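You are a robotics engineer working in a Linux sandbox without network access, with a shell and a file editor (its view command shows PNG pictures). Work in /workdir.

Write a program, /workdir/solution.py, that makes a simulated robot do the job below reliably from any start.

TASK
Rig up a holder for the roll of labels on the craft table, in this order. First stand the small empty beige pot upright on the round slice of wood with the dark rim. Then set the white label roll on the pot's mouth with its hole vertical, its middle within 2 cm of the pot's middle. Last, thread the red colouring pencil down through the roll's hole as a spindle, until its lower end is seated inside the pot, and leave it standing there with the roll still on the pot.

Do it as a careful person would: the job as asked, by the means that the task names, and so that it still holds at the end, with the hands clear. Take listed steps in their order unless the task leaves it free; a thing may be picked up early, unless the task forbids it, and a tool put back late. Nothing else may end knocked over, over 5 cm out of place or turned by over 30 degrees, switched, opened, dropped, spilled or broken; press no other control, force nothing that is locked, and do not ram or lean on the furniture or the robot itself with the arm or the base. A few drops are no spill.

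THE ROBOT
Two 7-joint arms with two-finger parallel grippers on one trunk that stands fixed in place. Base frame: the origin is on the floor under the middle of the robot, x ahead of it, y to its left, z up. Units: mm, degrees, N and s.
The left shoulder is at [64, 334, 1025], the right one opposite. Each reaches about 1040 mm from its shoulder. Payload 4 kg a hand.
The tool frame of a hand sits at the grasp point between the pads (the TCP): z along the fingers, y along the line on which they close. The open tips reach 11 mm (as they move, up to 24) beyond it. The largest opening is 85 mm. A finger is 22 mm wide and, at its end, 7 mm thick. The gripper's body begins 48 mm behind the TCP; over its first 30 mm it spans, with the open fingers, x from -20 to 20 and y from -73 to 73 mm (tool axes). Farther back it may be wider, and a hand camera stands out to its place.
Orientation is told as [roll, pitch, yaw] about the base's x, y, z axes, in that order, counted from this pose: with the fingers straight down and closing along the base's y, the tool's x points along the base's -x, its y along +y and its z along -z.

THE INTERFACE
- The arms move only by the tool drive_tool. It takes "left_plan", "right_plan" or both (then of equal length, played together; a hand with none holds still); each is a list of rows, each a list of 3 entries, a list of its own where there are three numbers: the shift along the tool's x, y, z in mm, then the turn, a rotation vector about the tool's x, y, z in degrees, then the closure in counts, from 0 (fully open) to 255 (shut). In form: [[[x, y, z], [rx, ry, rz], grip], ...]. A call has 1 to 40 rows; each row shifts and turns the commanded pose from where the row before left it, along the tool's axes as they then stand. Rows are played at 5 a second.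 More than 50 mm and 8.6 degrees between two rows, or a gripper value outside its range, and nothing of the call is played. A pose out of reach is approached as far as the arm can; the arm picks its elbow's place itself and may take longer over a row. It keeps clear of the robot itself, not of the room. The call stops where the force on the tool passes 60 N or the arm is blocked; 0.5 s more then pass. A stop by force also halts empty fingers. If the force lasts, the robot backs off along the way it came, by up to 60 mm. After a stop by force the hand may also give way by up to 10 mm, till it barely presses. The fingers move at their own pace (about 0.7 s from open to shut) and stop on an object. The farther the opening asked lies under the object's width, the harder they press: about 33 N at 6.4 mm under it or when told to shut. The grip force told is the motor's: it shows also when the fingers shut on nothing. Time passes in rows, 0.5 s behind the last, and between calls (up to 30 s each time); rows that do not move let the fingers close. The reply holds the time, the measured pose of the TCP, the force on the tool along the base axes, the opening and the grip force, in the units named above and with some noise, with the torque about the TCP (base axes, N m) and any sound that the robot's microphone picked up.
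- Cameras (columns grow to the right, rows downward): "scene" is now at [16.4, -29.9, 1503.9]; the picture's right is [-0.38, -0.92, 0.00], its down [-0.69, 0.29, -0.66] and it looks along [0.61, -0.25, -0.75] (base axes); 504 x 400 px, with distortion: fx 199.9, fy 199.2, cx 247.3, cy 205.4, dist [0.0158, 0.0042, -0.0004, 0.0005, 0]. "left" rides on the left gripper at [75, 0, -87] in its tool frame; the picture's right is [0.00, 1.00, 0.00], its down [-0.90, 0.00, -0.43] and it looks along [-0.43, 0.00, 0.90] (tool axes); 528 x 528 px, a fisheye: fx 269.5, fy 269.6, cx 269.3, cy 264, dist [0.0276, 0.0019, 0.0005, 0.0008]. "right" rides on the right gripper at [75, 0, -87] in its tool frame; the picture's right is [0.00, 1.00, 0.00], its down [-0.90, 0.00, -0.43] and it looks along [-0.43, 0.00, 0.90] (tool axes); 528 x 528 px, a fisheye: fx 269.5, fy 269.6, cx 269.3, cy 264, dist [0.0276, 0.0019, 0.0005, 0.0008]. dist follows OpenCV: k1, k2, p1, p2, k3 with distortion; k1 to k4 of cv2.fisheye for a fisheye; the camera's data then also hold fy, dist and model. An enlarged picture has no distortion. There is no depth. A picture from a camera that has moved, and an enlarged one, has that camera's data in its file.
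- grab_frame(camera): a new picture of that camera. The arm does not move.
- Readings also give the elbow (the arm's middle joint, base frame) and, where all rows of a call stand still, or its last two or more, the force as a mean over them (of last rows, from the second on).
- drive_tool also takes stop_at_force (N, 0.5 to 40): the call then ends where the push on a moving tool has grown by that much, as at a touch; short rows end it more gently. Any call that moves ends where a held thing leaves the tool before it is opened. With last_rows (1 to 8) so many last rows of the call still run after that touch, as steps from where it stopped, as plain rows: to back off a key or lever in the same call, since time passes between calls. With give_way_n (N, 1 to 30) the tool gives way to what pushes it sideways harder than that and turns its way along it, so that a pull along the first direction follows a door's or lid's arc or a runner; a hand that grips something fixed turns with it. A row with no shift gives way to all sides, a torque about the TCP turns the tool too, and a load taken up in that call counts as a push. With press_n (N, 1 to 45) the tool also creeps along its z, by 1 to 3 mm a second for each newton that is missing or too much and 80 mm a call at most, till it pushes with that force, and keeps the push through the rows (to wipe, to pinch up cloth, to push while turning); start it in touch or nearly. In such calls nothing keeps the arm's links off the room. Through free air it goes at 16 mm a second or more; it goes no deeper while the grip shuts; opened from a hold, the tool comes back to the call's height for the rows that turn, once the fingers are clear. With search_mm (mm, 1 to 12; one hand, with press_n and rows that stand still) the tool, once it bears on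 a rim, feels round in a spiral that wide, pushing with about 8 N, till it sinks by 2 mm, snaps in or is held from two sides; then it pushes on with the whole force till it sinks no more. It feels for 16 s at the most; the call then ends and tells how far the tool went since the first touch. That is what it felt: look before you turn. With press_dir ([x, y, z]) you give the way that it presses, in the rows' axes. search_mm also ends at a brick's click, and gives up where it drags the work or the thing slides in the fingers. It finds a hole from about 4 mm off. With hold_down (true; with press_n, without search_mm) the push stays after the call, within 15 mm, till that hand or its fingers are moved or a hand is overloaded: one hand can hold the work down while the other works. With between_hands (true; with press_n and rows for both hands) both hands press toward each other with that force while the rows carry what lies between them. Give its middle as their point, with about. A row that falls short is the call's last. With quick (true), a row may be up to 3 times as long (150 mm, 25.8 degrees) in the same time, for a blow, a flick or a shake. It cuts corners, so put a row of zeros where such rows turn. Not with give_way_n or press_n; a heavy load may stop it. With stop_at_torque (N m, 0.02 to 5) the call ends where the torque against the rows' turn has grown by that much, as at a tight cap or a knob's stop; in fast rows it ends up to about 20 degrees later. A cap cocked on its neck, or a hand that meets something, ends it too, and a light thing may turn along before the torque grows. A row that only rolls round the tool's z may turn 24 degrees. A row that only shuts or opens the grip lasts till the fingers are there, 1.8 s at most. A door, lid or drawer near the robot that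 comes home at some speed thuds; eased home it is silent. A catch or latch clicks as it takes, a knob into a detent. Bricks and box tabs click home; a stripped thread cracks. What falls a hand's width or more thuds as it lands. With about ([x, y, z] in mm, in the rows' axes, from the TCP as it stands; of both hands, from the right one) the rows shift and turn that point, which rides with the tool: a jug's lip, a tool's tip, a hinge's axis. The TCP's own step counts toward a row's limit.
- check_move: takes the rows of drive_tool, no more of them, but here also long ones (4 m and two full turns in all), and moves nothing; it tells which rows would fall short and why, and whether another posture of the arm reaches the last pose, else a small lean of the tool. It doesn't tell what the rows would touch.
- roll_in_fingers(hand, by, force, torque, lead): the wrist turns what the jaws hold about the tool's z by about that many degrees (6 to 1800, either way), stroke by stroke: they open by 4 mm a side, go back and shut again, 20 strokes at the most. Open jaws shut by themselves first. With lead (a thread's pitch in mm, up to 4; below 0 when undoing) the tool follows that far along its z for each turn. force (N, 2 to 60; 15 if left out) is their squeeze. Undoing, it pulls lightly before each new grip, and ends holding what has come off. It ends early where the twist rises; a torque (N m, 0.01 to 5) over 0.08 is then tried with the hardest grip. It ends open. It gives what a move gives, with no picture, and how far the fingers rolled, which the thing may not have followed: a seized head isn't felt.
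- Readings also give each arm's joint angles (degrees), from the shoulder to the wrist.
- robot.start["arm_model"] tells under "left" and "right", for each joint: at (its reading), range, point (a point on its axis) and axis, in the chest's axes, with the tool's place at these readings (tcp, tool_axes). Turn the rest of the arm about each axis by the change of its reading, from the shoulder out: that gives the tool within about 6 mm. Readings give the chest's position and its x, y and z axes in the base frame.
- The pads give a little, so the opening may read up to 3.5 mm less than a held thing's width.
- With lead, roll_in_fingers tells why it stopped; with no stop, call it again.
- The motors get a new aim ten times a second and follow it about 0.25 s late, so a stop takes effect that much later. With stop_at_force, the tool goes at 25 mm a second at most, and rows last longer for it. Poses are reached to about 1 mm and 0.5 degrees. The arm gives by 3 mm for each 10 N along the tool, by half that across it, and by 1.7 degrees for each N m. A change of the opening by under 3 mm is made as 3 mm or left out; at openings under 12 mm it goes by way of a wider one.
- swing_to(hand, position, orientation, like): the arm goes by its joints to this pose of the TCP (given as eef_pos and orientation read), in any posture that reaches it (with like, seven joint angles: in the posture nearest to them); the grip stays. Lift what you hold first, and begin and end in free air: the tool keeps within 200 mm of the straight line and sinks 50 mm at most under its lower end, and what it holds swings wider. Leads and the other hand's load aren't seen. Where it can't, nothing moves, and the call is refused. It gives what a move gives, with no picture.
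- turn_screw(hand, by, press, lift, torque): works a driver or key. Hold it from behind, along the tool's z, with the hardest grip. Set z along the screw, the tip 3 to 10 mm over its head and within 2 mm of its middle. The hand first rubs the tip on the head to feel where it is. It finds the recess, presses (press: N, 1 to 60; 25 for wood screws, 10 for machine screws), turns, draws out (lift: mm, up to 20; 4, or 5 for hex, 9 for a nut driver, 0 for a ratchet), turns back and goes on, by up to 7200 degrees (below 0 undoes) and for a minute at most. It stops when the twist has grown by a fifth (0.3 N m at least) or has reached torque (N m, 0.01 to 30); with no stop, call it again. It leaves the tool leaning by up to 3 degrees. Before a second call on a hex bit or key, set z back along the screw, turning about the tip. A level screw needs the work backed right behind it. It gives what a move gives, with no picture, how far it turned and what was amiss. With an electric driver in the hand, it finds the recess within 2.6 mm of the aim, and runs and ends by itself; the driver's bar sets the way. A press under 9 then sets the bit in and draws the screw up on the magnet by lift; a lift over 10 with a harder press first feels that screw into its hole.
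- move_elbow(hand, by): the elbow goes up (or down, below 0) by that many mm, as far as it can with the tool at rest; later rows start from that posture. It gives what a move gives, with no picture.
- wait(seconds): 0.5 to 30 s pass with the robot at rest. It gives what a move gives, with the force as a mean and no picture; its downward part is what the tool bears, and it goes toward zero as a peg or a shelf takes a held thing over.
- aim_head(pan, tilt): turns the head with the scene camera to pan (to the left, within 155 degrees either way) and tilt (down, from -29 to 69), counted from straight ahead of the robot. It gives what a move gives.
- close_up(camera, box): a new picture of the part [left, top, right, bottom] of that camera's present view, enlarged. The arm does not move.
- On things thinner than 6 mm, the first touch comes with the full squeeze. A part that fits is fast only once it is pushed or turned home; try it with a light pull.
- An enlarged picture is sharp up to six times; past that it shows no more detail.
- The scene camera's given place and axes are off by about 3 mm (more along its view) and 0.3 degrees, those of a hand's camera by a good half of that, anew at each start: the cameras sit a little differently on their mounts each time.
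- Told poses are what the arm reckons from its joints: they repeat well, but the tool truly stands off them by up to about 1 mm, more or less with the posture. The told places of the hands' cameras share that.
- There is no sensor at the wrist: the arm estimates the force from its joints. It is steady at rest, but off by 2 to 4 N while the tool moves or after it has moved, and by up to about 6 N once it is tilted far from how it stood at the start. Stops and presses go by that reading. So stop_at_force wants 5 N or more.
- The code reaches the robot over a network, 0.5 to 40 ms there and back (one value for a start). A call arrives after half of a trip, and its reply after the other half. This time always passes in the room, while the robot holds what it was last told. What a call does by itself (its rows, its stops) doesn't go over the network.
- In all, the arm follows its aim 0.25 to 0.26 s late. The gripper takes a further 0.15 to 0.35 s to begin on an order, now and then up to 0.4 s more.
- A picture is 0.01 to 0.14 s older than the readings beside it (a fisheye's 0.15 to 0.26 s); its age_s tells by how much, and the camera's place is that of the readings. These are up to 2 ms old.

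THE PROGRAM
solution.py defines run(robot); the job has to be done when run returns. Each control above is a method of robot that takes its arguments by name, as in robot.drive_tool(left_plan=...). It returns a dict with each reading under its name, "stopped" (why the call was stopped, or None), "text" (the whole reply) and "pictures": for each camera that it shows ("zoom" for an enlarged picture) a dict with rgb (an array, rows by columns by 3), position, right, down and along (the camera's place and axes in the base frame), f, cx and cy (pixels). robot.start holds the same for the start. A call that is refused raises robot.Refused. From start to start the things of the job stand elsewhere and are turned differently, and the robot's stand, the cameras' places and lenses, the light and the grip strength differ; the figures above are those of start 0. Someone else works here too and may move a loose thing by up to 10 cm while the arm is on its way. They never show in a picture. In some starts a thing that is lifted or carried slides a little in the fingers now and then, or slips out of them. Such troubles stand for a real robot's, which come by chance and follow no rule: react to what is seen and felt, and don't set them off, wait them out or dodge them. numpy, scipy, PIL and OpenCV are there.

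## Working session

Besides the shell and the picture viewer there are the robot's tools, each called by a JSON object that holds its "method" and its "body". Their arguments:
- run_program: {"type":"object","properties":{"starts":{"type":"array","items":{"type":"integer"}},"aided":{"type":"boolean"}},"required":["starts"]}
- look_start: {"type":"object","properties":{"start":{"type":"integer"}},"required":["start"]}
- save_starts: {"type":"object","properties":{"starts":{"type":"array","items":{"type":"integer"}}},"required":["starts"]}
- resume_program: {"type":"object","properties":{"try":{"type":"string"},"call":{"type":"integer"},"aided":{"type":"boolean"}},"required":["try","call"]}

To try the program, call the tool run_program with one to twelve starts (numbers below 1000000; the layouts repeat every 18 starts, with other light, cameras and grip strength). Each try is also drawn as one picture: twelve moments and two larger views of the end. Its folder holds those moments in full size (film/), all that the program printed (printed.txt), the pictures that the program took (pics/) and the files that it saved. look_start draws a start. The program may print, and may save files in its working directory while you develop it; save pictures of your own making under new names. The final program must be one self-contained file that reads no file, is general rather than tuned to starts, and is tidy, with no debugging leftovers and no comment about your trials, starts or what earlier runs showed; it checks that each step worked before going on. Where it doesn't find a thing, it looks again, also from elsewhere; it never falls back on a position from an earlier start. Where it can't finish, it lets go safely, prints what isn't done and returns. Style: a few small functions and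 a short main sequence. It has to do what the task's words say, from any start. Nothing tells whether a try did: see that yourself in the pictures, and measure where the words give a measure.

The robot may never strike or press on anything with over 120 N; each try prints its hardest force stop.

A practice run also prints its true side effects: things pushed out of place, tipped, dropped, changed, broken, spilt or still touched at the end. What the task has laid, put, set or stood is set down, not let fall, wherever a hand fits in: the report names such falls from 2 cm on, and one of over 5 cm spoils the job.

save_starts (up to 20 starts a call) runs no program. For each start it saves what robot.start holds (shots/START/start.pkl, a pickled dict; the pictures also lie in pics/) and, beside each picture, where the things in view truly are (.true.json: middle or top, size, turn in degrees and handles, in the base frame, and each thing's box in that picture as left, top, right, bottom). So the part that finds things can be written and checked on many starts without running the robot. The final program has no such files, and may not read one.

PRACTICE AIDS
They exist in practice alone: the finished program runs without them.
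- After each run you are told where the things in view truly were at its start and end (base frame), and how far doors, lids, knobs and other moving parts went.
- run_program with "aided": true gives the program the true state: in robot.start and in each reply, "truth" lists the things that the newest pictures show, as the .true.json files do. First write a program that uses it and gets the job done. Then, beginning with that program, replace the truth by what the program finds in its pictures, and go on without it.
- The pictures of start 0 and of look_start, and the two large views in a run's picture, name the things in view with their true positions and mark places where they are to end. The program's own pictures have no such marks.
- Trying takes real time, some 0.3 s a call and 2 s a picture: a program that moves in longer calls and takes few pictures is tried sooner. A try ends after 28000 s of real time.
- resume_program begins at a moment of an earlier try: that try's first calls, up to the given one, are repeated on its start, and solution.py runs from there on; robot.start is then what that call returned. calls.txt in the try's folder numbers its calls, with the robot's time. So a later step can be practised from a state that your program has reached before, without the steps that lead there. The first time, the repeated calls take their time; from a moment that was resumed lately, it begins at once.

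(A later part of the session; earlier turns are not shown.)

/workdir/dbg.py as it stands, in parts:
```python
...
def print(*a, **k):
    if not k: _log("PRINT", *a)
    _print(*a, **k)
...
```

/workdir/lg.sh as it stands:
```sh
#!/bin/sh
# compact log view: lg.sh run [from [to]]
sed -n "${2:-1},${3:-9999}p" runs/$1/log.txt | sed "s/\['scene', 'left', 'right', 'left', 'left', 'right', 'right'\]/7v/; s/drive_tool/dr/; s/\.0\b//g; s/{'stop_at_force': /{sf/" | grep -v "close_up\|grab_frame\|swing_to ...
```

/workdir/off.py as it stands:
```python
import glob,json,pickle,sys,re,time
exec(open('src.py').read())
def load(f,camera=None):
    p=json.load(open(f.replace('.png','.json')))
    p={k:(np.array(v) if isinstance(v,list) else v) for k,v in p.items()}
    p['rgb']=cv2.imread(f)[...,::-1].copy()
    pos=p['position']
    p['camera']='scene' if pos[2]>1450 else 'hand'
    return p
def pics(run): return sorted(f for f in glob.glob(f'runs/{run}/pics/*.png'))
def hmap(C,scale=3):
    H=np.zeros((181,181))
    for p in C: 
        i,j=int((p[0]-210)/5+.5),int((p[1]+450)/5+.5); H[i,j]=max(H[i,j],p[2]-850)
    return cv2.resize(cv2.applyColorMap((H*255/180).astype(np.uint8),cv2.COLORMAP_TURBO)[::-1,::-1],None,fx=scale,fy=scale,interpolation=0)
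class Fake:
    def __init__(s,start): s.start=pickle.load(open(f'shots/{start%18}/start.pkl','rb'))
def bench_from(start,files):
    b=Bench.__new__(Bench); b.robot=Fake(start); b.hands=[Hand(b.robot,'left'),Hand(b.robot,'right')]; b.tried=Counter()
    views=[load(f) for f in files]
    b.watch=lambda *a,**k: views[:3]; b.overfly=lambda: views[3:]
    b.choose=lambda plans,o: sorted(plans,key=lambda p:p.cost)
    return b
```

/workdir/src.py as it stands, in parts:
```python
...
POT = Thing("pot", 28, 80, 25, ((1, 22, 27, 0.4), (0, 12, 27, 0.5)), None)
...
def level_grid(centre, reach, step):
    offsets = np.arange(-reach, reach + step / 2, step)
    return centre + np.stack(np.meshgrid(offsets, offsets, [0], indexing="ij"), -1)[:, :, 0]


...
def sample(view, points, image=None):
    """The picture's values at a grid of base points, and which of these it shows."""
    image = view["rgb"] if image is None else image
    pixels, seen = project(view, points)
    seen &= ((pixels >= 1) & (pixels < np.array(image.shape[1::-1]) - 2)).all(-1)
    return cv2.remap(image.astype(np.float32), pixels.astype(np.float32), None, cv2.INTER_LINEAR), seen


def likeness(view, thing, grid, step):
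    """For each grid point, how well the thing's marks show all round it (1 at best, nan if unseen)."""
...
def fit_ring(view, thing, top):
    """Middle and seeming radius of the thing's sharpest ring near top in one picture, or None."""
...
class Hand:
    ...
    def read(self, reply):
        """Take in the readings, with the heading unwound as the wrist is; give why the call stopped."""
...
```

```bash
cd /workdir && for s in 4 5 6 7 8 10 11 14 15 16 17 18; do echo "== $s"; grep PRINT runs/011_start$s/log.txt; tail -1 runs/011_start$s/calls.txt | cut -c1-100; done; ls runs/011_start17 runs/011_start17/film; W=170 ./lg.sh 011_start17 | grep -v "^\[.*\] #" | head -90
```

```text
== 4
[ 223.5] PRINT The holder is rigged.
131 224.9 s close_up
== 5
[ 232.3] PRINT The holder is rigged.
138 233.8 s close_up
== 6
[ 108.3] PRINT Setback: the pot is no longer where it was
[ 237.8] PRINT Setback: the right hand was stopped: stopped in row 5 (right hand): the held thing left the tool; the commanded pose is now the measured one
[ 358.6] PRINT The holder is rigged.
195 359.8 s close_up
== 7
[ 109.6] PRINT Setback: the pot is no longer where it was
[ 286.5] PRINT The holder is rigged.
155 287.6 s close_up
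== 8
[ 213.2] PRINT The holder is rigged.
128 214.5 s close_up
== 10
[  68.8] PRINT Setback: the pot is no longer where it was
[ 300.5] PRINT The holder is rigged.
155 302.1 s close_up
== 11
[ 212.7] PRINT The holder is rigged.
133 213.8 s close_up
== 14
[ 134.8] PRINT Setback: the label roll slid in the fingers
[ 306.1] PRINT The holder is rigged.
170 307.7 s close_up
== 15
[  63.7] PRINT Setback: the pot is no longer where it was
[ 287.9] PRINT The holder is rigged.
153 289.0 s close_up
== 16
[ 237.5] PRINT The holder is rigged.
129 238.8 s close_up
== 17
[  95.5] PRINT Setback: the wood round is not to be seen
[ 260.9] PRINT Setback: the label roll is not to be seen upright
[ 297.4] PRINT The holder is rigged.
164 299.5 s close_up
== 18
[ 120.3] PRINT Setback: the label roll is no longer where it was
[ 283.1] PRINT The holder is rigged.
157 283.9 s close_up
runs/011_start17:
calls.txt
film
film.png
log.txt
pics
printed.txt
solution.py

runs/011_start17/film:
00_0s.png
01_19s.png
02_46s.png
03_64s.png
04_82s.png
05_106s.png
06_134s.png
07_163s.png
08_193s.png
09_216s.png
10_261s.png
11_300s.png
[   6.3]       TRUE stir stick pot [781, -113, 900] 87 0 [860, 940]
[   6.3]       TRUE wood round [910, -76, 864] -47 0 [860, 868]
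[   6.3]       TRUE label roll [434, -23, 890] -110 0 [860, 920]
[   6.3]       TRUE colouring pencil [577, 17, 863] 6 0 [860, 867]
[  46.2] find_pencil [7v, [660, 0], 450] -> [[653.7, 24.8, 863.5], [515.8, 11, 863.5]]
[  46.2] find ['label roll', 7v, [660, 0, 1008], 450] -> None
[  46.2] find ['label roll', 7v, [660, 0, 920], 450] -> [434.7, -23.5, 920]
[  46.2] find ['pot', 7v, [660, 0, 944], 450] -> [779, -112.8, 944]
[  46.2] find ['wood round', 7v, [779, -112.8, 868], 50] -> None
[  46.2] find ['wood round', 7v, [660, 0, 868], 450] -> [908.7, -76.1, 868]
[  46.2] plans [[0, 'r', ('pot', 40)], [0.01, 'r', ('pot', 50)], [0.04, 'l', ('pot', 60)], [0.04, 'r', ('pot', 60)]]
[  59.1] plan_stacking ['.', 'pot', 'wood round', '.'] -> ['right', [[16.8, 40], [16.7, 40]]]
[  60.6] find ['wood round', ['right'], [908.7, -76.1, 868], 20] -> [910.9, -78.3, 868]
[  62.6] find ['pot', ['right'], [779, -112.8, 940], 20] -> [782.5, -113.7, 940]
[  64.2] find ['pot', ['right'], [782.5, -113.7, 940], 20] -> [781.9, -114, 940]
[  69.1] top_in_hand ['.', 'right', 'pot'] -> [2.7, 0.5, 17.2]
[  72.4]       TRUE stir stick pot [781, -113, 923] 87 0 [883, 964]
[  72.4] top_in_hand ['.', 'right', 'pot'] -> [2.5, 1.2, 16.8]
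[  73.6]       TRUE stir stick pot [809, -105, 923] 86 0 [882, 963]
[  73.6]       TRUE stir stick pot [809, -105, 923] 86 0 [883, 963]
[  73.6] top_in_hand ['.', 'right', 'pot'] -> [2.1, 1.2, 17.6]
[  74.6]       TRUE stir stick pot [809, -106, 925] 87 0 [885, 966]
[  74.6] top_in_hand ['.', 'right', 'pot'] -> [0.5, 0.6, 22.5]
[  74.6]       TRUE stir stick pot [809, -105, 925] 87 0 [885, 966]
[  74.6] find ['wood round', ['right'], [910.9, -78.3, 868], 12] -> [909.8, -77.3, 868]
[  76.9]       TRUE stir stick pot [910, -76, 926] 86 0 [885, 966]
[  76.9]       TRUE stir stick pot [910, -76, 926] 86 0 [886, 966]
[  76.9] top_in_hand ['.', 'right', 'pot'] -> [0.2, 0.4, 22.8]
[  78.3]       TRUE stir stick pot [912, -76, 919] 86 0 [878, 959]
[  82.5]       TRUE stir stick pot [912, -76, 908] 86 0 [868, 948]
[  83.8]       TRUE stir stick pot [911, -76, 908] 87 0 [868, 948]
[  95.5] find_pencil [['scene', 'left', 'right'], [660, 0], 450] -> [[653.6, 25, 863.5], [515.8, 11.1, 863.5]]
[  95.5] find ['label roll', ['scene', 'left', 'right'], [660, 0, 1008], 450] -> None
[  95.5] find ['label roll', ['scene', 'left', 'right'], [660, 0, 920], 450] -> [434.1, -23.9, 920]
[  95.5] find ['pot', ['scene', 'left', 'right'], [660, 0, 944], 450] -> [914.2, -76.1, 944]
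[  95.5] find ['wood round', ['scene', 'left', 'right'], [914.2, -76.1, 868], 50] -> None
[  95.5] find ['wood round', ['scene', 'left', 'right'], [660, 0, 868], 450] -> None
[  95.5] PRINT Setback: the wood round is not to be seen
[ 133.6] find_pencil [7v, [660, 0], 450] -> [[653.7, 24.8, 863.5], [515.8, 11, 863.5]]
[ 133.6] find ['label roll', 7v, [660, 0, 1008], 450] -> None
[ 133.6] find ['label roll', 7v, [660, 0, 920], 450] -> [434.7, -23.4, 920]
[ 133.6] find ['pot', 7v, [660, 0, 944], 450] -> [914.9, -77, 944]
[ 133.6] find ['wood round', 7v, [914.9, -77, 868], 50] -> [908.5, -75.4, 868]
[ 133.6] plans [[0.1, 'r', ('label roll', 50)], [0.14, 'r', ('label roll', 60)], [0.25, 'r', ('label roll', 70)], [0.4, 'l', ('label roll', 60)]]
[ 145.7] plan_stacking ['.', 'label roll', 'pot', '.'] -> ['right', [[84.3, 50], [16.5, 50]]]
[ 147.5] find ['pot', ['right'], [914.9, -77, 948], 20] -> [912.8, -76.8, 948]
[ 151.9] find ['label roll', ['right'], [434.7, -23.4, 920], 20] -> [434.9, -22.6, 920]
[ 153.7] find ['label roll', ['right'], [434.9, -22.6, 920], 20] -> [434.6, -22.7, 920]
[ 158.6] top_in_hand ['.', 'right', 'label roll'] -> [0.4, 2.8, 15.1]
[ 160.4]       TRUE label roll [434, -23, 890] -109 0 [860, 920]
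[ 161.6]       TRUE label roll [434, -23, 914] -109 0 [883, 944]
[ 161.6] top_in_hand ['.', 'right', 'label roll'] -> [0.1, 3.1, 15.3]
[ 163.2]       TRUE label roll [496, -29, 914] -118 1 [883, 944]
[ 163.2] top_in_hand ['.', 'right', 'label roll'] -> [0.4, 3.3, 15.1]
[ 164.7]       TRUE label roll [558, -37, 911] -128 3 [878, 943]
[ 164.7] top_in_hand ['.', 'right', 'label roll'] -> [0.2, 0.9, 14.3]
[ 166.3]       TRUE label roll [619, -44, 912] -137 3 [880, 945]
[ 166.3] top_in_hand ['.', 'right', 'label roll'] -> [0.5, 1.1, 14.2]
[ 167.9]       TRUE label roll [682, -50, 909] -146 8 [874, 944]
[ 167.9] top_in_hand ['.', 'right', 'label roll'] -> [-1.5, -0.8, 11.6]
[ 169.5]       TRUE label roll [743, -57, 909] -154 7 [873, 944]
[ 169.5] top_in_hand ['.', 'right', 'label roll'] -> [-1.2, -0.6, 11.5]
[ 171.1]       TRUE label roll [806, -65, 909] -163 8 [873, 944]
[ 171.1] top_in_hand ['.', 'right', 'label roll'] -> [-1.6, -0.5, 11.9]
[ 172.5]       TRUE label roll [806, -66, 949] -164 11 [911, 987]
[ 172.5]       TRUE label roll [806, -66, 949] -164 11 [911, 986]
[ 172.5] top_in_hand ['.', 'right', 'label roll'] -> [-2.9, -1.4, 10.1]
[ 173.8]       TRUE label roll [806, -65, 989] -164 11 [951, 1027]
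[ 173.8] top_in_hand ['.', 'right', 'label roll'] -> [-2.9, -1.3, 10]
[ 173.8] find ['pot', ['right'], [912.8, -76.8, 948], 12] -> [911.9, -76.8, 948]
[ 176.2]       TRUE label roll [910, -75, 990] -179 11 [952, 1028]
[ 176.2] top_in_hand ['.', 'right', 'label roll'] -> [-3.1, -0.6, 9.8]
[ 177.6]       TRUE label roll [916, -76, 983] -179 10 [946, 1020]
[ 180.7]       TRUE stir stick pot [910, -77, 909] 87 2 [868, 950]
[ 180.7]       TRUE label roll [916, -76, 979] -178 2 [948, 1010]
[ 181.9]       TRUE stir stick pot [911, -77, 908] 87 0 [868, 948]
[ 181.9]       TRUE label roll [916, -76, 978] -178 0 [948, 1008]
[ 192.7] find_pencil [['scene', 'left', 'right'], [660, 0], 450] -> [[653.7, 24.8, 863.5], [515.8, 11, 863.5]]
[ 192.7] find ['label roll', ['scene', 'left', 'right'], [660, 0, 1008], 450] -> [915.9, -77, 1008]
[ 192.7] find ['wood round', ['scene', 'left', 'right'], [915.9, -77, 868], 50] -> [906.2, -72.2, 868]
[ 192.7] find_pencil [['scene'], [584.7, 17.9, 863.5], 110] -> [[656.3, 25.2, 863.5], [512.6, 10.9, 863.5]]
[ 192.7] find_pencil [['left'], [584.7, 17.9, 863.5], 110] -> [[656.4, 26.9, 863.5], [513, 12.6, 863.5]]
[ 192.7] find_pencil [['right'], [584.7, 17.9, 863.5], 110] -> [[657.2, 22, 863.5], [513.7, 7.9, 863.5]]
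[ 192.7] plans [[0, 'l', (0, 0)], [0.01, 'r', (0, 0)], [0.19, 'l', (0, 6)], [0.19, 'r', (0, 6)]]
[ 200.5] plan_threading ['.', [[653.7, 24.8, 863.5], [515.8, 11, 863.5]]] -> ['left', [0, [645.7, 24, 883.5, 5.7, 0], 0]]
[ 201.9] find ['label roll', ['left'], [915.9, -77, 1008], 20] -> [917.6, -73.3, 1008]
[ 204.5] find_pencil [['left'], [584.7, 17.9, 863.5], 110] -> [[655.3, 26.5, 863.5], [512.1, 12.3, 863.5]]
[ 206.3] find_pencil [['left'], [583.7, 19.4, 863.5], 110] -> [[656.4, 26.4, 863.5], [509.1, 11.5, 863.5]]
[ 216.4]       TRUE colouring pencil [577, 16, 863] 6 0 [860, 867]
[ 218]       TRUE colouring pencil [576, 17, 921] 6 0 [917, 925]
```

View /workdir/runs/011_start17/film.png

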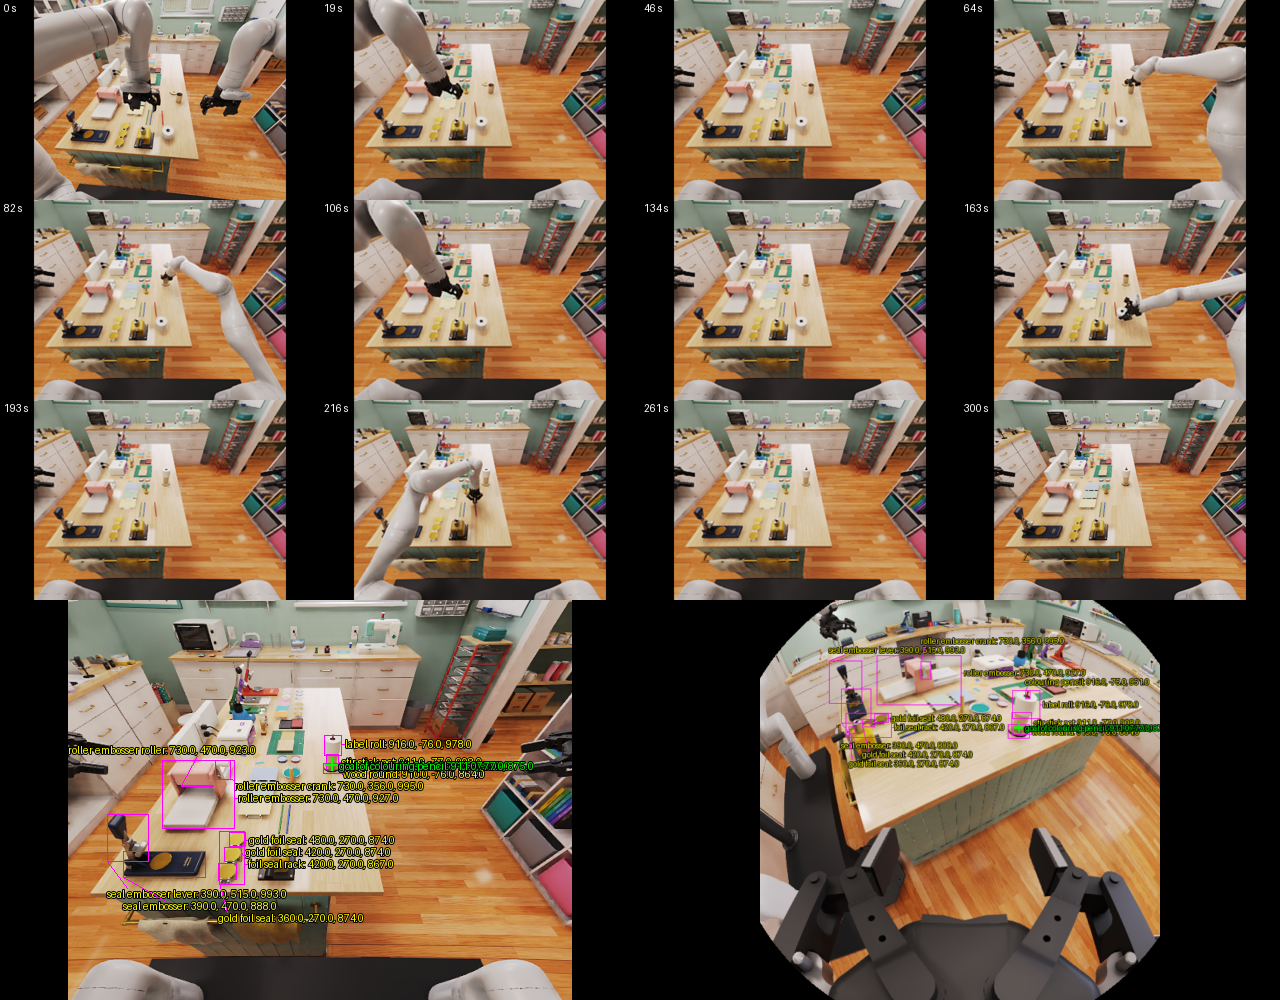

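```bash
cd /workdir && W=170 ./lg.sh 011_start17 | grep -v "^\[.*\] #" | tail -32; ls runs/011_start17/pics | grep png | tr '\n' ' '
```

```text
[ 201.9] find ['label roll', ['left'], [915.9, -77, 1008], 20] -> [917.6, -73.3, 1008]
[ 204.5] find_pencil [['left'], [584.7, 17.9, 863.5], 110] -> [[655.3, 26.5, 863.5], [512.1, 12.3, 863.5]]
[ 206.3] find_pencil [['left'], [583.7, 19.4, 863.5], 110] -> [[656.4, 26.4, 863.5], [509.1, 11.5, 863.5]]
[ 216.4]       TRUE colouring pencil [577, 16, 863] 6 0 [860, 867]
[ 218]       TRUE colouring pencil [576, 17, 921] 6 0 [917, 925]
[ 220.3]       TRUE colouring pencil [553, 30, 1031] 6 8 [1016, 1045]
[ 223.1]       TRUE colouring pencil [705, 12, 1092] -25 35 [1043, 1140]
[ 226.5]       TRUE colouring pencil [918, -76, 1113] 152 91 [1034, 1192]
[ 226.5]       TRUE colouring pencil [918, -76, 1113] 151 91 [1034, 1192]
[ 226.5] find ['label roll', ['scene'], [917.6, -73.3, 1008], 14] -> [914.7, -74.4, 1008]
[ 226.5] find ['label roll', ['right'], [917.6, -73.3, 1008], 14] -> [914.2, -78.2, 1008]
[ 226.5] hanging_line [['scene', 'right'], [916.6, -74.5, 1193.1], [[-0, -0.4, 0.9], [0, -0.9, -0.4], [1, 0, 0]], 163] -> [[917.5, -72.7, 1193.1], [922, -74.9, 1030.1]]
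[ 227.6]       TRUE colouring pencil [917, -75, 1113] -9 89 [1034, 1192]
[ 227.6] find ['label roll', ['scene'], [917.6, -73.3, 1008], 14] -> [914.6, -74.3, 1008]
[ 227.6] find ['label roll', ['right'], [917.6, -73.3, 1008], 14] -> [913.9, -78.5, 1008]
[ 227.6] hanging_line [['scene', 'right'], [917.6, -74.2, 1193.8], [[0, -0.4, 0.9], [-0, -0.9, -0.4], [1, 0, -0]], 163] -> [[918, -73.3, 1193.8], [917.1, -72.9, 1030.8]]
[ 227.6] aim_pencil ['.', 'left', [917.6, -73.3, 1008], [7.4, -0, 20.4], [-155.6, -0, 19.9]] -> [917.1, -72.9, 1030.8]
[ 233.5]       TRUE colouring pencil [916, -76, 1080] -10 89 [1001, 1159]
[ 241.5]       TRUE colouring pencil [916, -74, 962] -39 89 [883, 1041]
[ 245]       TRUE colouring pencil [916, -75, 952] -8 89 [873, 1031]
[ 246.2]       TRUE colouring pencil [916, -74, 951] 48 90 [872, 1030]
[ 248.7]       TRUE colouring pencil [916, -75, 951] -12 89 [872, 1030]
[ 250.7]       TRUE colouring pencil [916, -75, 951] -24 90 [872, 1030]
[ 260.9] find_pencil [['scene', 'left', 'right'], [660, 0], 450] -> None
[ 260.9] find ['label roll', ['scene', 'left', 'right'], [660, 0, 1008], 450] -> None
[ 260.9] find ['label roll', ['scene', 'left', 'right'], [660, 0, 920], 450] -> None
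[ 260.9] PRINT Setback: the label roll is not to be seen upright
[ 297.4] find_pencil [7v, [660, 0], 450] -> None
[ 297.4] find ['label roll', 7v, [660, 0, 1008], 450] -> [915.5, -76.1, 1008]
[ 297.4] find ['wood round', 7v, [915.5, -76.1, 868], 50] -> [908.4, -76.3, 868]
[ 297.4] is_threaded ['.'] -> True
[ 297.4] PRINT The holder is rigged.
000_left.png 000_right.png 000_scene.png 005_scene.png 006_left.png 007_right.png 008_zoom.png 009_zoom.png 010_zoom.png 013_left.png 015_left.png 020_right.png 022_right.png 029_right.png 031_right.png 034_right.png 037_right.png 041_right.png 043_right.png 045_right.png 046_right.png 047_zoom.png 048_zoom.png 051_right.png 062_zoom.png 063_zoom.png 064_zoom.png 065_zoom.png 066_zoom.png 067_zoom.png 070_left.png 072_left.png 077_right.png 079_right.png 086_right.png 088_right.png 091_right.png 094_right.png 097_right.png 100_right.png 102_right.png 104_right.png 106_right.png 108_right.png 110_right.png 113_right.png 115_right.png 116_right.png 117_zoom.png 118_zoom.png 120_right.png 130_zoom.png 131_zoom.png 132_zoom.png 133_zoom.png 134_zoom.png 135_zoom.png 139_left.png 142_left.png 144_left.png 156_zoom.png 157_zoom.png 159_zoom.png 160_zoom.png 173_zoom.png 174_zoom.png 175_zoom.png 176_zoom.png 177_zoom.png 178_zoom.png 180_left.png 182_left.png 186_right.png 188_right.png 191_zoom.png 192_zoom.png 193_zoom.png 
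```

```bash
cd /workdir && for s in 6 7; do echo "== $s"; W=150 ./lg.sh 011_start$s | grep -v "^\[.*\] #" | awk -F'[][]' '$2+0<112' | grep -v "top_in_hand\|find_pencil" | cut -c1-150 | tail -32; done; grep -h plan_threading runs/01[01]_*/log.txt | sed 's/.*->//'
```

```text
== 6
[   3.5]       TRUE label roll [404, -66, 890] 121 0 [860, 920]
[   3.5]       TRUE colouring pencil [601, -44, 863] 43 0 [860, 867]
[  44.8] find ['label roll', 7v, [660, 0, 1008], 450] -> None
[  44.8] find ['label roll', 7v, [660, 0, 920], 450] -> [403.3, -65.5, 920]
[  44.8] find ['pot', 7v, [660, 0, 944], 450] -> [919.2, 39.5, 944]
[  44.8] find ['wood round', 7v, [919.2, 39.5, 868], 50] -> None
[  44.8] find ['wood round', 7v, [660, 0, 868], 450] -> [769, -84.8, 868]
[  44.8] plans [[0.01, 'l', ('pot', 50)], [0.01, 'r', ('pot', 50)], [0.04, 'r', ('pot', 60)], [0.05, 'l', ('pot', 60)]]
[  58] plan_stacking ['.', 'pot', 'wood round', '.'] -> ['left', [[-18.7, 50], [-30.3, 50]]]
[  59.5] find ['wood round', ['left'], [769, -84.8, 868], 20] -> [771.7, -85.8, 868]
[  61.7] find ['pot', ['left'], [919.2, 39.5, 940], 20] -> [925, 38.9, 940]
[  63.3] find ['pot', ['left'], [925, 38.9, 940], 20] -> [924.7, 39.5, 940]
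[  69.8]       TRUE stir stick pot [923, 40, 900] 139 0 [860, 940]
[  71.4]       TRUE stir stick pot [923, 40, 959] 139 0 [919, 999]
[  72.8]       TRUE stir stick pot [887, 11, 959] 136 1 [919, 999]
[  74.2]       TRUE stir stick pot [851, -19, 958] 134 0 [918, 998]
[  74.2]       TRUE stir stick pot [851, -18, 958] 134 0 [918, 998]
[  75.2]       TRUE stir stick pot [853, -18, 958] 134 0 [918, 998]
[  75.2]       TRUE stir stick pot [852, -18, 958] 134 0 [918, 998]
[  75.2] find ['wood round', ['left'], [771.7, -85.8, 868], 12] -> None
[  75.2] find ['wood round', ['scene'], [771.7, -85.8, 868], 12] -> [771.2, -86, 868]
[  77.5]       TRUE stir stick pot [769, -85, 958] 127 0 [918, 998]
[  80.7]       TRUE stir stick pot [771, -83, 919] 128 0 [879, 959]
[  84.8]       TRUE stir stick pot [770, -83, 908] 127 0 [868, 948]
[  98] find ['label roll', ['scene', 'left', 'right'], [660, 0, 1008], 450] -> None
[  98] find ['label roll', ['scene', 'left', 'right'], [660, 0, 920], 450] -> [404.2, -66.7, 920]
[  98] find ['pot', ['scene', 'left', 'right'], [660, 0, 944], 450] -> [773.1, -86.1, 944]
[  98] find ['wood round', ['scene', 'left', 'right'], [773.1, -86.1, 868], 50] -> [768.5, -87.6, 868]
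[  98] plans [[0.02, 'l', ('label roll', 40)], [0.07, 'l', ('label roll', 50)], [0.1, 'r', ('label roll', 30)], [0.13, 'r', ('label roll', 40)]]
[ 106.7] plan_stacking ['.', 'label roll', 'pot', '.'] -> ['left', [[-64.1, 40], [-30.3, 40]]]
[ 108.3] find ['pot', ['left'], [773.1, -86.1, 948], 20] -> None
[ 108.3] PRINT Setback: the pot is no longer where it was
== 7
[   6.4]       TRUE wood round [640, -125, 864] -27 0 [860, 868]
[   6.4]       TRUE label roll [522, 227, 890] -115 0 [860, 920]
[   6.4]       TRUE colouring pencil [607, 148, 863] -176 0 [860, 867]
[  46.7] find ['label roll', 7v, [660, 0, 1008], 450] -> None
[  46.7] find ['label roll', 7v, [660, 0, 920], 450] -> [521, 227.5, 920]
[  46.7] find ['pot', 7v, [660, 0, 944], 450] -> [517.4, -255.5, 944]
[  46.7] find ['wood round', 7v, [517.4, -255.5, 868], 50] -> None
[  46.7] find ['wood round', 7v, [660, 0, 868], 450] -> [639.9, -125.3, 868]
[  46.7] plans [[0, 'l', ('pot', 40)], [0.01, 'l', ('pot', 30)], [0.01, 'l', ('pot', 50)], [0.03, 'r', ('pot', 30)]]
[  59] plan_stacking ['.', 'pot', 'wood round', '.'] -> ['left', [[-52, 40], [-38.1, 40]]]
[  60.7] find ['wood round', ['left'], [639.9, -125.3, 868], 20] -> [638.9, -123.3, 868]
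[  62.9] find ['pot', ['left'], [517.4, -255.5, 940], 20] -> [517.1, -255, 940]
[  64.5] find ['pot', ['left'], [517.1, -255, 940], 20] -> [517.3, -254.6, 940]
[  72.9]       TRUE stir stick pot [518, -256, 957] 70 0 [917, 997]
[  74.2]       TRUE stir stick pot [544, -230, 957] 75 1 [917, 998]
[  75.6]       TRUE stir stick pot [569, -202, 957] 78 1 [916, 998]
[  75.6]       TRUE stir stick pot [569, -202, 957] 78 1 [916, 997]
[  76.6]       TRUE stir stick pot [569, -201, 957] 78 1 [917, 998]
[  76.6] find ['wood round', ['left'], [638.9, -123.3, 868], 12] -> None
[  76.6] find ['wood round', ['scene'], [638.9, -123.3, 868], 12] -> [640, -125, 868]
[  78.9]       TRUE stir stick pot [641, -125, 953] 90 3 [911, 995]
[  82]       TRUE stir stick pot [640, -125, 915] 90 3 [873, 957]
[  85]       TRUE stir stick pot [640, -125, 909] 90 3 [867, 951]
[  86.4]       TRUE stir stick pot [638, -123, 908] 90 0 [868, 948]
[  98.2] find ['label roll', ['scene', 'left', 'right'], [660, 0, 1008], 450] -> None
[  98.2] find ['label roll', ['scene', 'left', 'right'], [660, 0, 920], 450] -> [521.1, 227.3, 920]
[  98.2] find ['pot', ['scene', 'left', 'right'], [660, 0, 944], 450] -> [640.8, -123.8, 944]
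[  98.2] find ['wood round', ['scene', 'left', 'right'], [640.8, -123.8, 868], 50] -> [640, -125.3, 868]
[  98.2] plans [[0, 'r', ('label roll', 40)], [0.01, 'r', ('label roll', 30)], [0.01, 'r', ('label roll', 50)], [0.03, 'l', ('label roll', 30)]]
[ 108] plan_stacking ['.', 'label roll', 'pot', '.'] -> ['right', [[50.4, 40], [19.5, 40]]]
[ 109.6] find ['pot', ['right'], [640.8, -123.8, 948], 20] -> None
[ 109.6] PRINT Setback: the pot is no longer where it was
 ['left', [0, [685.5, 193.3, 883.5, 5.6, 0.0], 0]]
 ['left', [1, [683.1, 250.9, 885.1, -165.0, -10.0], 30]]
 ['left', [0, [500.0, 66.8, 883.5, -81.5, 0.0], 15]]
 ['left', [0, [425.4, -127.0, 883.5, -132.1, 0.0], 30]]
 ['left', [0, [729.4, 54.5, 884.5, 6.9, 6.0], 30]]
 ['right', [0, [574.5, -60.4, 885.8, 181.7, -20.0], -30]]
 ['right', [0, [592.8, -107.7, 883.5, -91.6, 0.0], -15]]
 ['left', [0, [468.7, -39.4, 883.5, -26.4, 0.0], 0]]
 ['right', [0, [497.1, 221.0, 884.5, 93.3, 6.0], 0]]
 ['left', [1, [563.2, 50.1, 883.5, 101.1, 0.0], 15]]
 ['left', [0, [538.1, 104.3, 883.5, -183.7, 0.0], 15]]
 ['left', [0, [645.7, 24.0, 883.5, 5.7, 0.0], 0]]
 ['right', [0, [662.4, -50.3, 883.5, 11.4, 0.0], 45]]
 ['right', [0, [727.4, -49.5, 885.3, -36.1, 12.0], 0]]
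 ['left', [0, [501.7, -131.5, 883.5, -79.4, 0.0], 30]]
 ['right', [0, [651.2, 1.5, 883.5, 42.5, 0.0], 0]]
 ['left', [0, [650.9, -9.8, 883.5, 37.6, 0.0], 15]]
 ['left', [0, [535.4, 142.2, 883.5, -175.9, 0.0], 0]]
 ['left', [0, [496.5, 3.2, 885.1, 15.7, -10.0], 0]]
```

```bash
cd /workdir && W=170 ./lg.sh 011_start6 | awk -F'[][]' '$2+0>222 && $2+0<285' | cut -c1-200; echo; W=170 ./lg.sh 011_start14 | awk -F'[][]' '$2+0>120 && $2+0<140' | cut -c1-200
```

```text
[ 222.9] #127 dr r [634.5, -5.3, 942.8] [-0.2, 0.1, -137.7] q [20, 59, -36, 36, 30, 90, 2] F [1.5, 0.5, 1.7] w 85.3 0   
[ 222.9] find_pencil [['right'], [604, -40.1, 863.5], 110] -> [[659, 9, 863.5], [547.4, -91.5, 863.5]]
[ 224.6] #129 dr r [634.6, -5.4, 943.5] [-0.2, 0.2, -137.7] q [20, 59, -36, 36, 30, 90, 2] F [1.3, 0.7, 1.4] w 23.7 0.1   
[ 225.7] #130 dr r [652.9, 3.6, 908] [0.2, -0.2, -137.7] q [22, 64, -34, 31, 30, 90, 4] F [0.3, -0.6, 1.6] w 23.7 0   
[ 227.6] #131 dr r [652.8, 3.5, 888.9] [-0.2, 0.1, -138.1] q [20, 64, -36, 34, 32, 87, 2] F [0.7, -0.4, 1.9] w 23.7 0 {sf8}  
[ 230.3] #132 dr r [653, 3.6, 885.4] [-0.1, 0.1, -138.1] q [20, 64, -36, 34, 32, 87, 2] F [-0.4, 0.7, 1.5] w 23.7 0 {sf6} stopped in row 10 (right hand): the force on the
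[ 231.2] #133 dr r [652.6, 3.8, 886.1] [0.2, -0.3, -138.1] q [21, 65, -36, 34, 32, 87, 2] F [0.1, -0.4, 0.5] w 23.7 0   
[ 232.5] #134 dr r [652.6, 3.6, 886.6] [0.2, -0.3, -138.1] q [21, 65, -36, 34, 32, 87, 2] F [-1.2, -1.1, 0.1] w 6.9 33.2   
[ 232.5]       TRUE colouring pencil [600, -43, 864] 42 0 [860, 867]
[ 234.1] #135 dr r [635.2, -6.3, 946.7] [0.2, -0.2, -138.1] q [20, 59, -36, 35, 31, 92, 2] F [-0.1, 1, 0.9] w 6.9 33.9   
[ 234.1]       TRUE colouring pencil [583, -53, 924] 42 0 [920, 927]
[ 236.2] #136 dr r [626, -12.4, 1060.5] [-0.4, 8.7, -138.3] q [17, 48, -38, 38, 27, 91, 2] F [1, 1.7, 0.7] w 6.9 33.3   
[ 236.2]       TRUE colouring pencil [577, -56, 1027] 42 9 [1011, 1043]
[ 237.8] #137 dr r [664.7, -28.8, 1106.7] [0.1, 22.1, -150] q [11, 40, -39, 48, 28, 76, -9] F [0.1, 0.4, 1.3] w 0 27.4  stopped in row 5 (right hand): the held thing left
[ 237.8]       TRUE colouring pencil [596, -51, 863] 38 0 [860, 867]
[ 237.8] PRINT Setback: the right hand was stopped: stopped in row 5 (right hand): the held thing left the tool; the commanded pose is now the measured one
[ 239.3] #138 dr r [664.4, -28.9, 1149.8] [0.1, 22, -149.9] q [14, 41, -38, 38, 28, 85, -7] F [2.3, -0.9, 2.3] w 0 27.1   
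[ 240.2] #139 dr r [664.3, -28.9, 1149.9] [0.1, 22, -149.9] q [14, 41, -39, 38, 28, 85, -7] F [2.5, -1, 2.3] w 0 27.1   
[ 241.8] #140 dr r [664.3, -28.9, 1149.9] [0.1, 22, -149.9] q [14, 41, -39, 38, 28, 85, -7] F [2.5, -0.9, 2.2] w 85.3 0.1   
[ 282.7] find_pencil [7v, [660, 0], 450] -> [[657.3, -4.9, 863.5], [546.7, -90.2, 863.5]]
[ 282.7] find ['label roll', 7v, [660, 0, 1008], 450] -> [768.8, -81.7, 1008]
[ 282.7] find ['wood round', 7v, [768.8, -81.7, 868], 50] -> [770.3, -84.8, 868]
[ 282.7] find_pencil [['scene'], [602, -47.6, 863.5], 110] -> [[660.2, -3, 863.5], [545.5, -91.7, 863.5]]
[ 282.7] find_pencil [['left'], [602, -47.6, 863.5], 110] -> [[657.6, -3.7, 863.5], [543.2, -93.2, 863.5]]
[ 282.7] find_pencil [['right'], [602, -47.6, 863.5], 110] -> [[659.4, -4.7, 863.5], [544.3, -92.9, 863.5]]
[ 282.7] plans [[0, 'r', (0, 0)], [0.01, 'l', (0, 0)], [0.19, 'r', (0, 6)], [0.2, 'l', (0, 6)]]

[ 120.8] #65 dr l [429.2, -62.7, 950.1] [-0.2, 39.8, 133.1] q [38, 19, -10, 120, 66, 4, -65] F [2.3, -1.7, 0.7] w 85.2 0   
[ 124.7] #66 dr l [435.5, -69.8, 900.5] [0.2, 40, 133.7] q [67, 27, 27, 123, 56, -14, -60] F [1.6, -1.1, 1.7] w 85.2 0.1 {sf8}  
[ 124.7] top_in_hand ['.', 'left', 'label roll'] -> [1.3, -0.3, 14.7]
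[ 126.1] #68 dr l [435.7, -69.6, 900.7] [0.2, 40, 133.7] q [67, 27, 27, 123, 56, -14, -60] F [3.3, -0.8, 0.4] w 69.9 18.2   
[ 126.1]       TRUE label roll [435, -69, 890] -94 0 [860, 920]
[ 127.3] #69 dr l [435.5, -69.8, 923.2] [0.2, 40, 133.6] q [61, 23, 18, 121, 64, -8, -66] F [2.9, -0.7, -1.9] w 69.9 17.8   
[ 127.3]       TRUE label roll [435, -69, 912] -94 0 [882, 942]
[ 127.3] top_in_hand ['.', 'left', 'label roll'] -> [0.4, -1.4, 14.7]
[ 128.8] #71 dr l [493.8, -56.2, 923.1] [-0.1, 40.2, 137.5] q [48, 26, 9, 115, 75, -5, -75] F [2.2, -0.7, -0.9] w 69.9 18.2   
[ 128.8]       TRUE label roll [493, -56, 912] -90 0 [882, 942]
[ 128.8] top_in_hand ['.', 'left', 'label roll'] -> [0.4, -1.8, 14.7]
[ 130.9] #73 dr l [549.7, -45.2, 925.2] [0, 40.3, 141.5] q [24, 30, -18, 108, 74, 8, -69] F [0.6, -3, 2.9] w 69.9 19.4   
[ 130.9]       TRUE label roll [542, -40, 890] -79 0 [860, 920]
[ 130.9] top_in_hand ['.', 'left', 'label roll'] -> [-6.6, 3.3, -10.6]
[ 133.4] #75 dr l [550.1, -44.4, 925.1] [-0.1, 40.1, 141.5] q [24, 31, -19, 108, 74, 8, -68] F [0.1, 1, -0.8] w 69.9 19.2 {sf6} stopped in row 10 (left hand): the force o
[ 133.4]       TRUE label roll [543, -39, 890] -79 0 [860, 920]
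[ 134.8] #76 dr l [549.9, -44.8, 925.2] [-0.1, 40.1, 141.5] q [24, 31, -19, 108, 74, 8, -68] F [0.8, -0.5, -1] w 85.2 0.1   
[ 134.8]       TRUE label roll [543, -40, 890] -79 0 [860, 920]
[ 134.8] PRINT Setback: the label roll slid in the fingers
[ 136.7] #77 dr l [550.4, -44.9, 995] [-0.1, 40.1, 141.5] q [8, 28, -41, 102, 55, 23, -46] F [1.9, -0.6, -2] w 85.2 0.1   
[ 138.6] #78 dr l [550.1, -44.8, 1150.2] [0.3, 39.8, 141.7] q [-2, 24, -60, 82, 36, 48, -25] F [1.9, -1.1, 0.1] w 85.2 0.1   
```

```bash
cd /workdir && for s in 6 7 10 15 18; do echo "== $s"; grep -B6 -A0 "PRINT Setback: the .* no longer" runs/011_start$s/log.txt | cut -c1-170; grep "TRUE \(stir\|label\)" runs/011_start$s/log.txt | grep " \[860, 9[24]0\]" | cut -c1-100; done
```

```text
== 6
[ 106.7] #55 swing_to l [752.1, -74.2, 1150.1] [0.0, 39.9, 149.7] q [22, 47, -30, 33, 28, 64, -9] F [1.2, -1.0, 0.2] w 85.3 0.0   
[ 106.7] #56 check_move left every row is in reach
[ 106.7] plan_stacking ['.', 'label roll', 'pot', '.'] -> ['left', [[-64.1, 40], [-30.3, 40]]]
[ 108.3] #57 drive_tool l [760.7, -78.5, 1059.6] [0.0, 39.9, 149.7] q [19, 48, -31, 48, 32, 49, -15] F [-0.9, -1.1, 1.0] w 85.3 0.0   
[ 108.3] #58 grab_frame {'camera': 'left'}
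[ 108.3] find ['pot', ['left'], [773.1, -86.1, 948.0], 20] -> None
[ 108.3] PRINT Setback: the pot is no longer where it was
== 7
[ 108.0] #55 swing_to r [626.7, -128.8, 1150.5] [0.2, 40.0, -160.3] q [-23, 23, -62, 85, 37, 48, -27] F [-0.9, -2.1, -2.0] w 85.0 0.1   
[ 108.0] #56 check_move right every row is in reach
[ 108.0] plan_stacking ['.', 'label roll', 'pot', '.'] -> ['right', [[50.4, 40], [19.5, 40]]]
[ 109.6] #57 drive_tool r [627.5, -128.2, 1059.5] [0.1, 40.0, -160.4] q [-18, 25, -54, 97, 47, 34, -38] F [-2.0, -0.8, -1.7] w 85.0 0.0   
[ 109.6] #58 grab_frame {'camera': 'right'}
[ 109.6] find ['pot', ['right'], [640.8, -123.8, 948.0], 20] -> None
[ 109.6] PRINT Setback: the pot is no longer where it was
== 10
[  67.3] #25 grab_frame {'camera': 'right'}
[  67.3] find ['pot', ['right'], [878.5, -109.2, 940.0], 20] -> [881.8, -112.3, 940.0]
[  68.8] #26 drive_tool r [871.1, -116.2, 975.8] [-0.1, 39.9, -164.8] q [1, 58, -40, 49, 47, 44, -22] F [-0.1, -0.5, 0.6] w 85.1 0.0   
[  68.8]       TRUE stir stick pot [947.0, -88.0, 900.0] -172.0 0 [860.0, 940.0]
[  68.8] #27 grab_frame {'camera': 'right'}
[  68.8] find ['pot', ['right'], [881.8, -112.3, 940.0], 20] -> None
[  68.8] PRINT Setback: the pot is no longer where it was
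== 15
[  62.1] #25 grab_frame {'camera': 'right'}
[  62.1] find ['pot', ['right'], [764.9, 64.3, 940.0], 20] -> [764.8, 62.1, 940.0]
[  63.7] #26 drive_tool r [755.8, 55.8, 975.1] [-0.3, 40.0, -151.0] q [10, 53, -44, 63, 55, 40, -32] F [-0.8, -1.3, -0.5] w 85.2 0.0   
[  63.7]       TRUE stir stick pot [710.0, 95.0, 900.0] -10.0 0 [860.0, 940.0]
[  63.7] #27 grab_frame {'camera': 'right'}
[  63.7] find ['pot', ['right'], [764.8, 62.1, 940.0], 20] -> None
[  63.7] PRINT Setback: the pot is no longer where it was
== 18
[ 118.8] #60 grab_frame {'camera': 'right'}
[ 118.8] find ['label roll', ['right'], [424.8, -76.3, 920.0], 20] -> [425.2, -78.6, 920.0]
[ 120.3] #61 drive_tool r [424.5, -79.6, 955.4] [-0.1, 20.1, -145.3] q [-5, 18, -50, 114, 27, 36, -25] F [-0.5, -1.9, 1.3] w 85.2 0.0   
[ 120.3]       TRUE label roll [381.0, -40.0, 890.0] 43.0 0 [860.0, 920.0]
[ 120.3] #62 grab_frame {'camera': 'right'}
[ 120.3] find ['label roll', ['right'], [425.2, -78.6, 920.0], 20] -> None
[ 120.3] PRINT Setback: the label roll is no longer where it was
```

```bash
cd /workdir && cat > t_a.py <<'E'
exec(open('off.py').read())
ims=[]
for run,f,c in (('011_start6','058_left',(773.1,-86.1,948)),('011_start7','058_right',(640.8,-123.8,948))):
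    v=load(f'runs/{run}/pics/{f}.png'); c=np.array(c,float)
    g=level_grid(c,62,2.0); sc=likeness(v,POT,g,2.0)
    print(run,np.nanmax(sc), g[np.unravel_index(np.nanargmax(sc),sc.shape)], fit_ring(v,POT,c))
    for m in POT.marks:
        s=likeness(v,POT._replace(marks=(m,)),g,2.0); print('  ',m,s[28:35,28:35].max())
    r=sample(v,level_grid(c,50,100/527))[0].astype(np.uint8)[::-1,::-1]
    ims.append(np.hstack([v['rgb'],cv2.resize(r,(528,528))]))
cv2.imwrite('pics/a.png',np.vstack(ims)[...,::-1])
E
python t_a.py
```

```text
Traceback (most recent call last):
  File "/workdir/t_a.py", line 4, in <module>
    v=load(f'runs/{run}/pics/{f}.png'); c=np.array(c,float)
  File "<string>", line 4, in load
FileNotFoundError: [Errno 2] No such file or directory: 'runs/011_start6/pics/058_left.json'
```

View /workdir/pics/a.png

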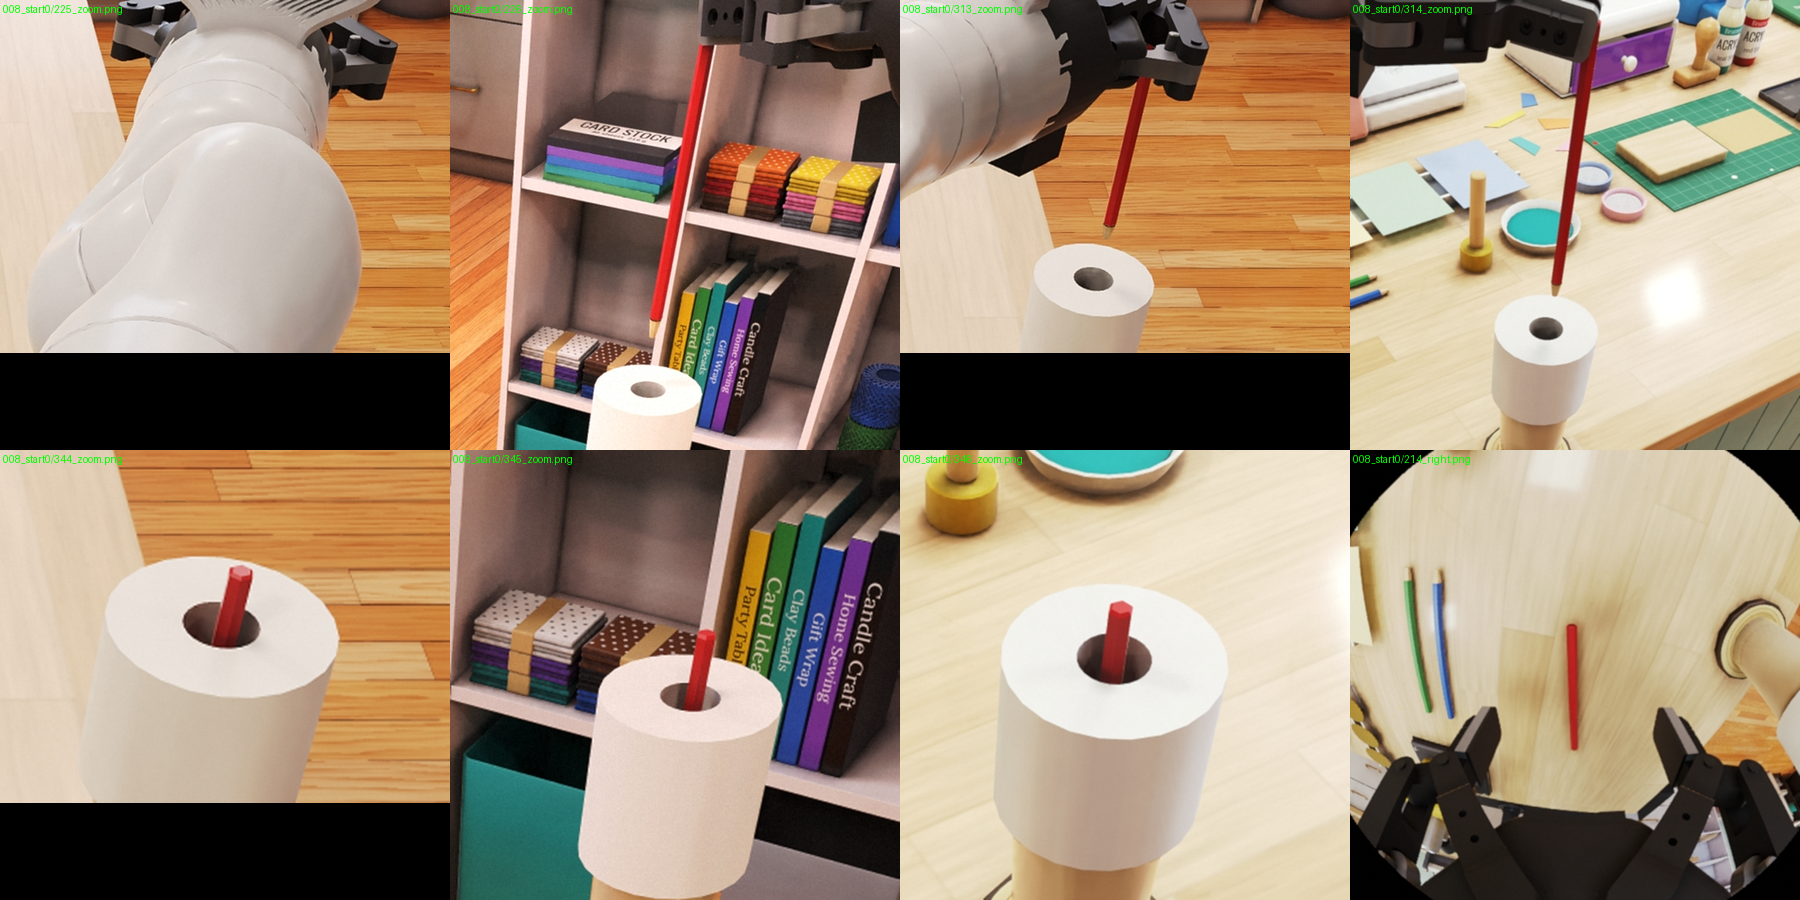

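```bash
cd /workdir && for s in 6 7; do grep " 10[89]\.[0-9] s" runs/011_start$s/calls.txt | cut -c1-90; ls runs/011_start$s/pics | grep "0[5-6].*png" | tr '\n' ' '; echo; done
```

```text
57 108.3 s drive_tool
58 108.3 s grab_frame
005_scene.png 006_left.png 050_zoom.png 051_zoom.png 053_left.png 065_zoom.png 066_zoom.png 067_zoom.png 106_right.png 
55 108.0 s swing_to
56 108.1 s check_move
57 109.6 s drive_tool
58 109.6 s grab_frame
006_scene.png 050_left.png 051_zoom.png 052_zoom.png 054_left.png 065_zoom.png 066_zoom.png 067_zoom.png 106_left.png 
```

```bash
cd /workdir && for s in 6 7; do ls runs/011_start$s/pics | grep png | tr '\n' ' '; echo; grep -n "grab_frame\|close_up" runs/011_start$s/calls.txt | cut -d: -f2 | awk '{printf "%s ", $1}'; echo; done
```

```text
000_left.png 000_right.png 000_scene.png 005_scene.png 006_left.png 007_right.png 008_zoom.png 009_zoom.png 010_zoom.png 013_left.png 015_left.png 020_right.png 022_right.png 029_left.png 031_left.png 034_left.png 038_left.png 041_left.png 043_left.png 046_left.png 048_left.png 049_left.png 050_zoom.png 051_zoom.png 053_left.png 065_zoom.png 066_zoom.png 067_zoom.png 072_left.png 077_zoom.png 078_zoom.png 079_zoom.png 082_left.png 084_left.png 089_right.png 091_right.png 098_right.png 100_right.png 102_right.png 106_right.png 109_right.png 111_right.png 113_right.png 115_right.png 118_right.png 120_right.png 122_right.png 124_right.png 125_right.png 126_zoom.png 127_zoom.png 129_right.png 139_zoom.png 140_zoom.png 141_zoom.png 142_zoom.png 143_zoom.png 144_zoom.png 148_right.png 151_right.png 153_right.png 169_zoom.png 170_zoom.png 171_zoom.png 173_left.png 175_left.png 179_right.png 181_right.png 184_zoom.png 185_zoom.png 186_zoom.png 190_left.png 192_left.png 195_left.png 207_zoom.png 208_zoom.png 210_zoom.png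 211_zoom.png 223_zoom.png 224_zoom.png 225_zoom.png 226_zoom.png 227_zoom.png 228_zoom.png 
4 5 6 7 8 9 11 13 16 18 23 25 27 30 33 35 37 39 40 41 42 44 52 53 54 58 62 63 64 66 68 71 73 78 80 82 85 88 90 92 94 96 98 100 102 103 104 105 107 115 116 117 118 119 120 124 126 128 142 143 144 146 148 151 153 155 156 157 161 163 165 176 177 179 180 190 191 192 193 194 195 
000_left.png 000_right.png 000_scene.png 006_scene.png 007_left.png 008_right.png 009_zoom.png 010_zoom.png 011_zoom.png 014_left.png 016_left.png 021_right.png 023_right.png 030_left.png 032_left.png 035_left.png 038_left.png 042_left.png 044_left.png 046_left.png 049_left.png 050_left.png 051_zoom.png 052_zoom.png 054_left.png 065_zoom.png 066_zoom.png 067_zoom.png 072_right.png 077_zoom.png 078_zoom.png 079_zoom.png 082_left.png 084_left.png 089_right.png 091_right.png 098_left.png 100_left.png 102_left.png 106_left.png 109_left.png 111_left.png 113_left.png 115_left.png 117_left.png 120_left.png 122_left.png 124_left.png 125_left.png 126_zoom.png 127_zoom.png 129_left.png 139_zoom.png 140_zoom.png 141_zoom.png 142_zoom.png 143_zoom.png 144_zoom.png 148_left.png 151_left.png 153_left.png 165_zoom.png 166_zoom.png 178_zoom.png 179_zoom.png 180_zoom.png 181_zoom.png 182_zoom.png 183_zoom.png 
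4 5 6 7 8 9 11 13 16 18 23 25 27 30 33 35 37 39 40 41 42 44 52 53 54 58 62 63 64 66 68 71 73 78 80 82 85 88 90 92 94 96 98 100 102 103 104 105 107 115 116 117 118 119 120 124 126 128 139 140 150 151 152 153 154 155 
```

```bash
cd /workdir && sed -i 's/058_left/072_left/; s/058_right/072_right/' t_a.py && python t_a.py
```

```text
011_start6 0.8559795 [773.1 -84.1 948. ] (array([767.49590741, -83.57456672, 948.        ]), np.float64(27.316465081922658))
   (1, 22, 27, 0.4) 0.8559795
   (0, 12, 27, 0.5) 1.0
011_start7 0.7618033 [ 638.8 -125.8  948. ] (array([ 636.77853309, -127.89457165,  948.        ]), np.float64(27.922802417967493))
   (1, 22, 27, 0.4) 0.7618033
   (0, 12, 27, 0.5) 0.787627
```

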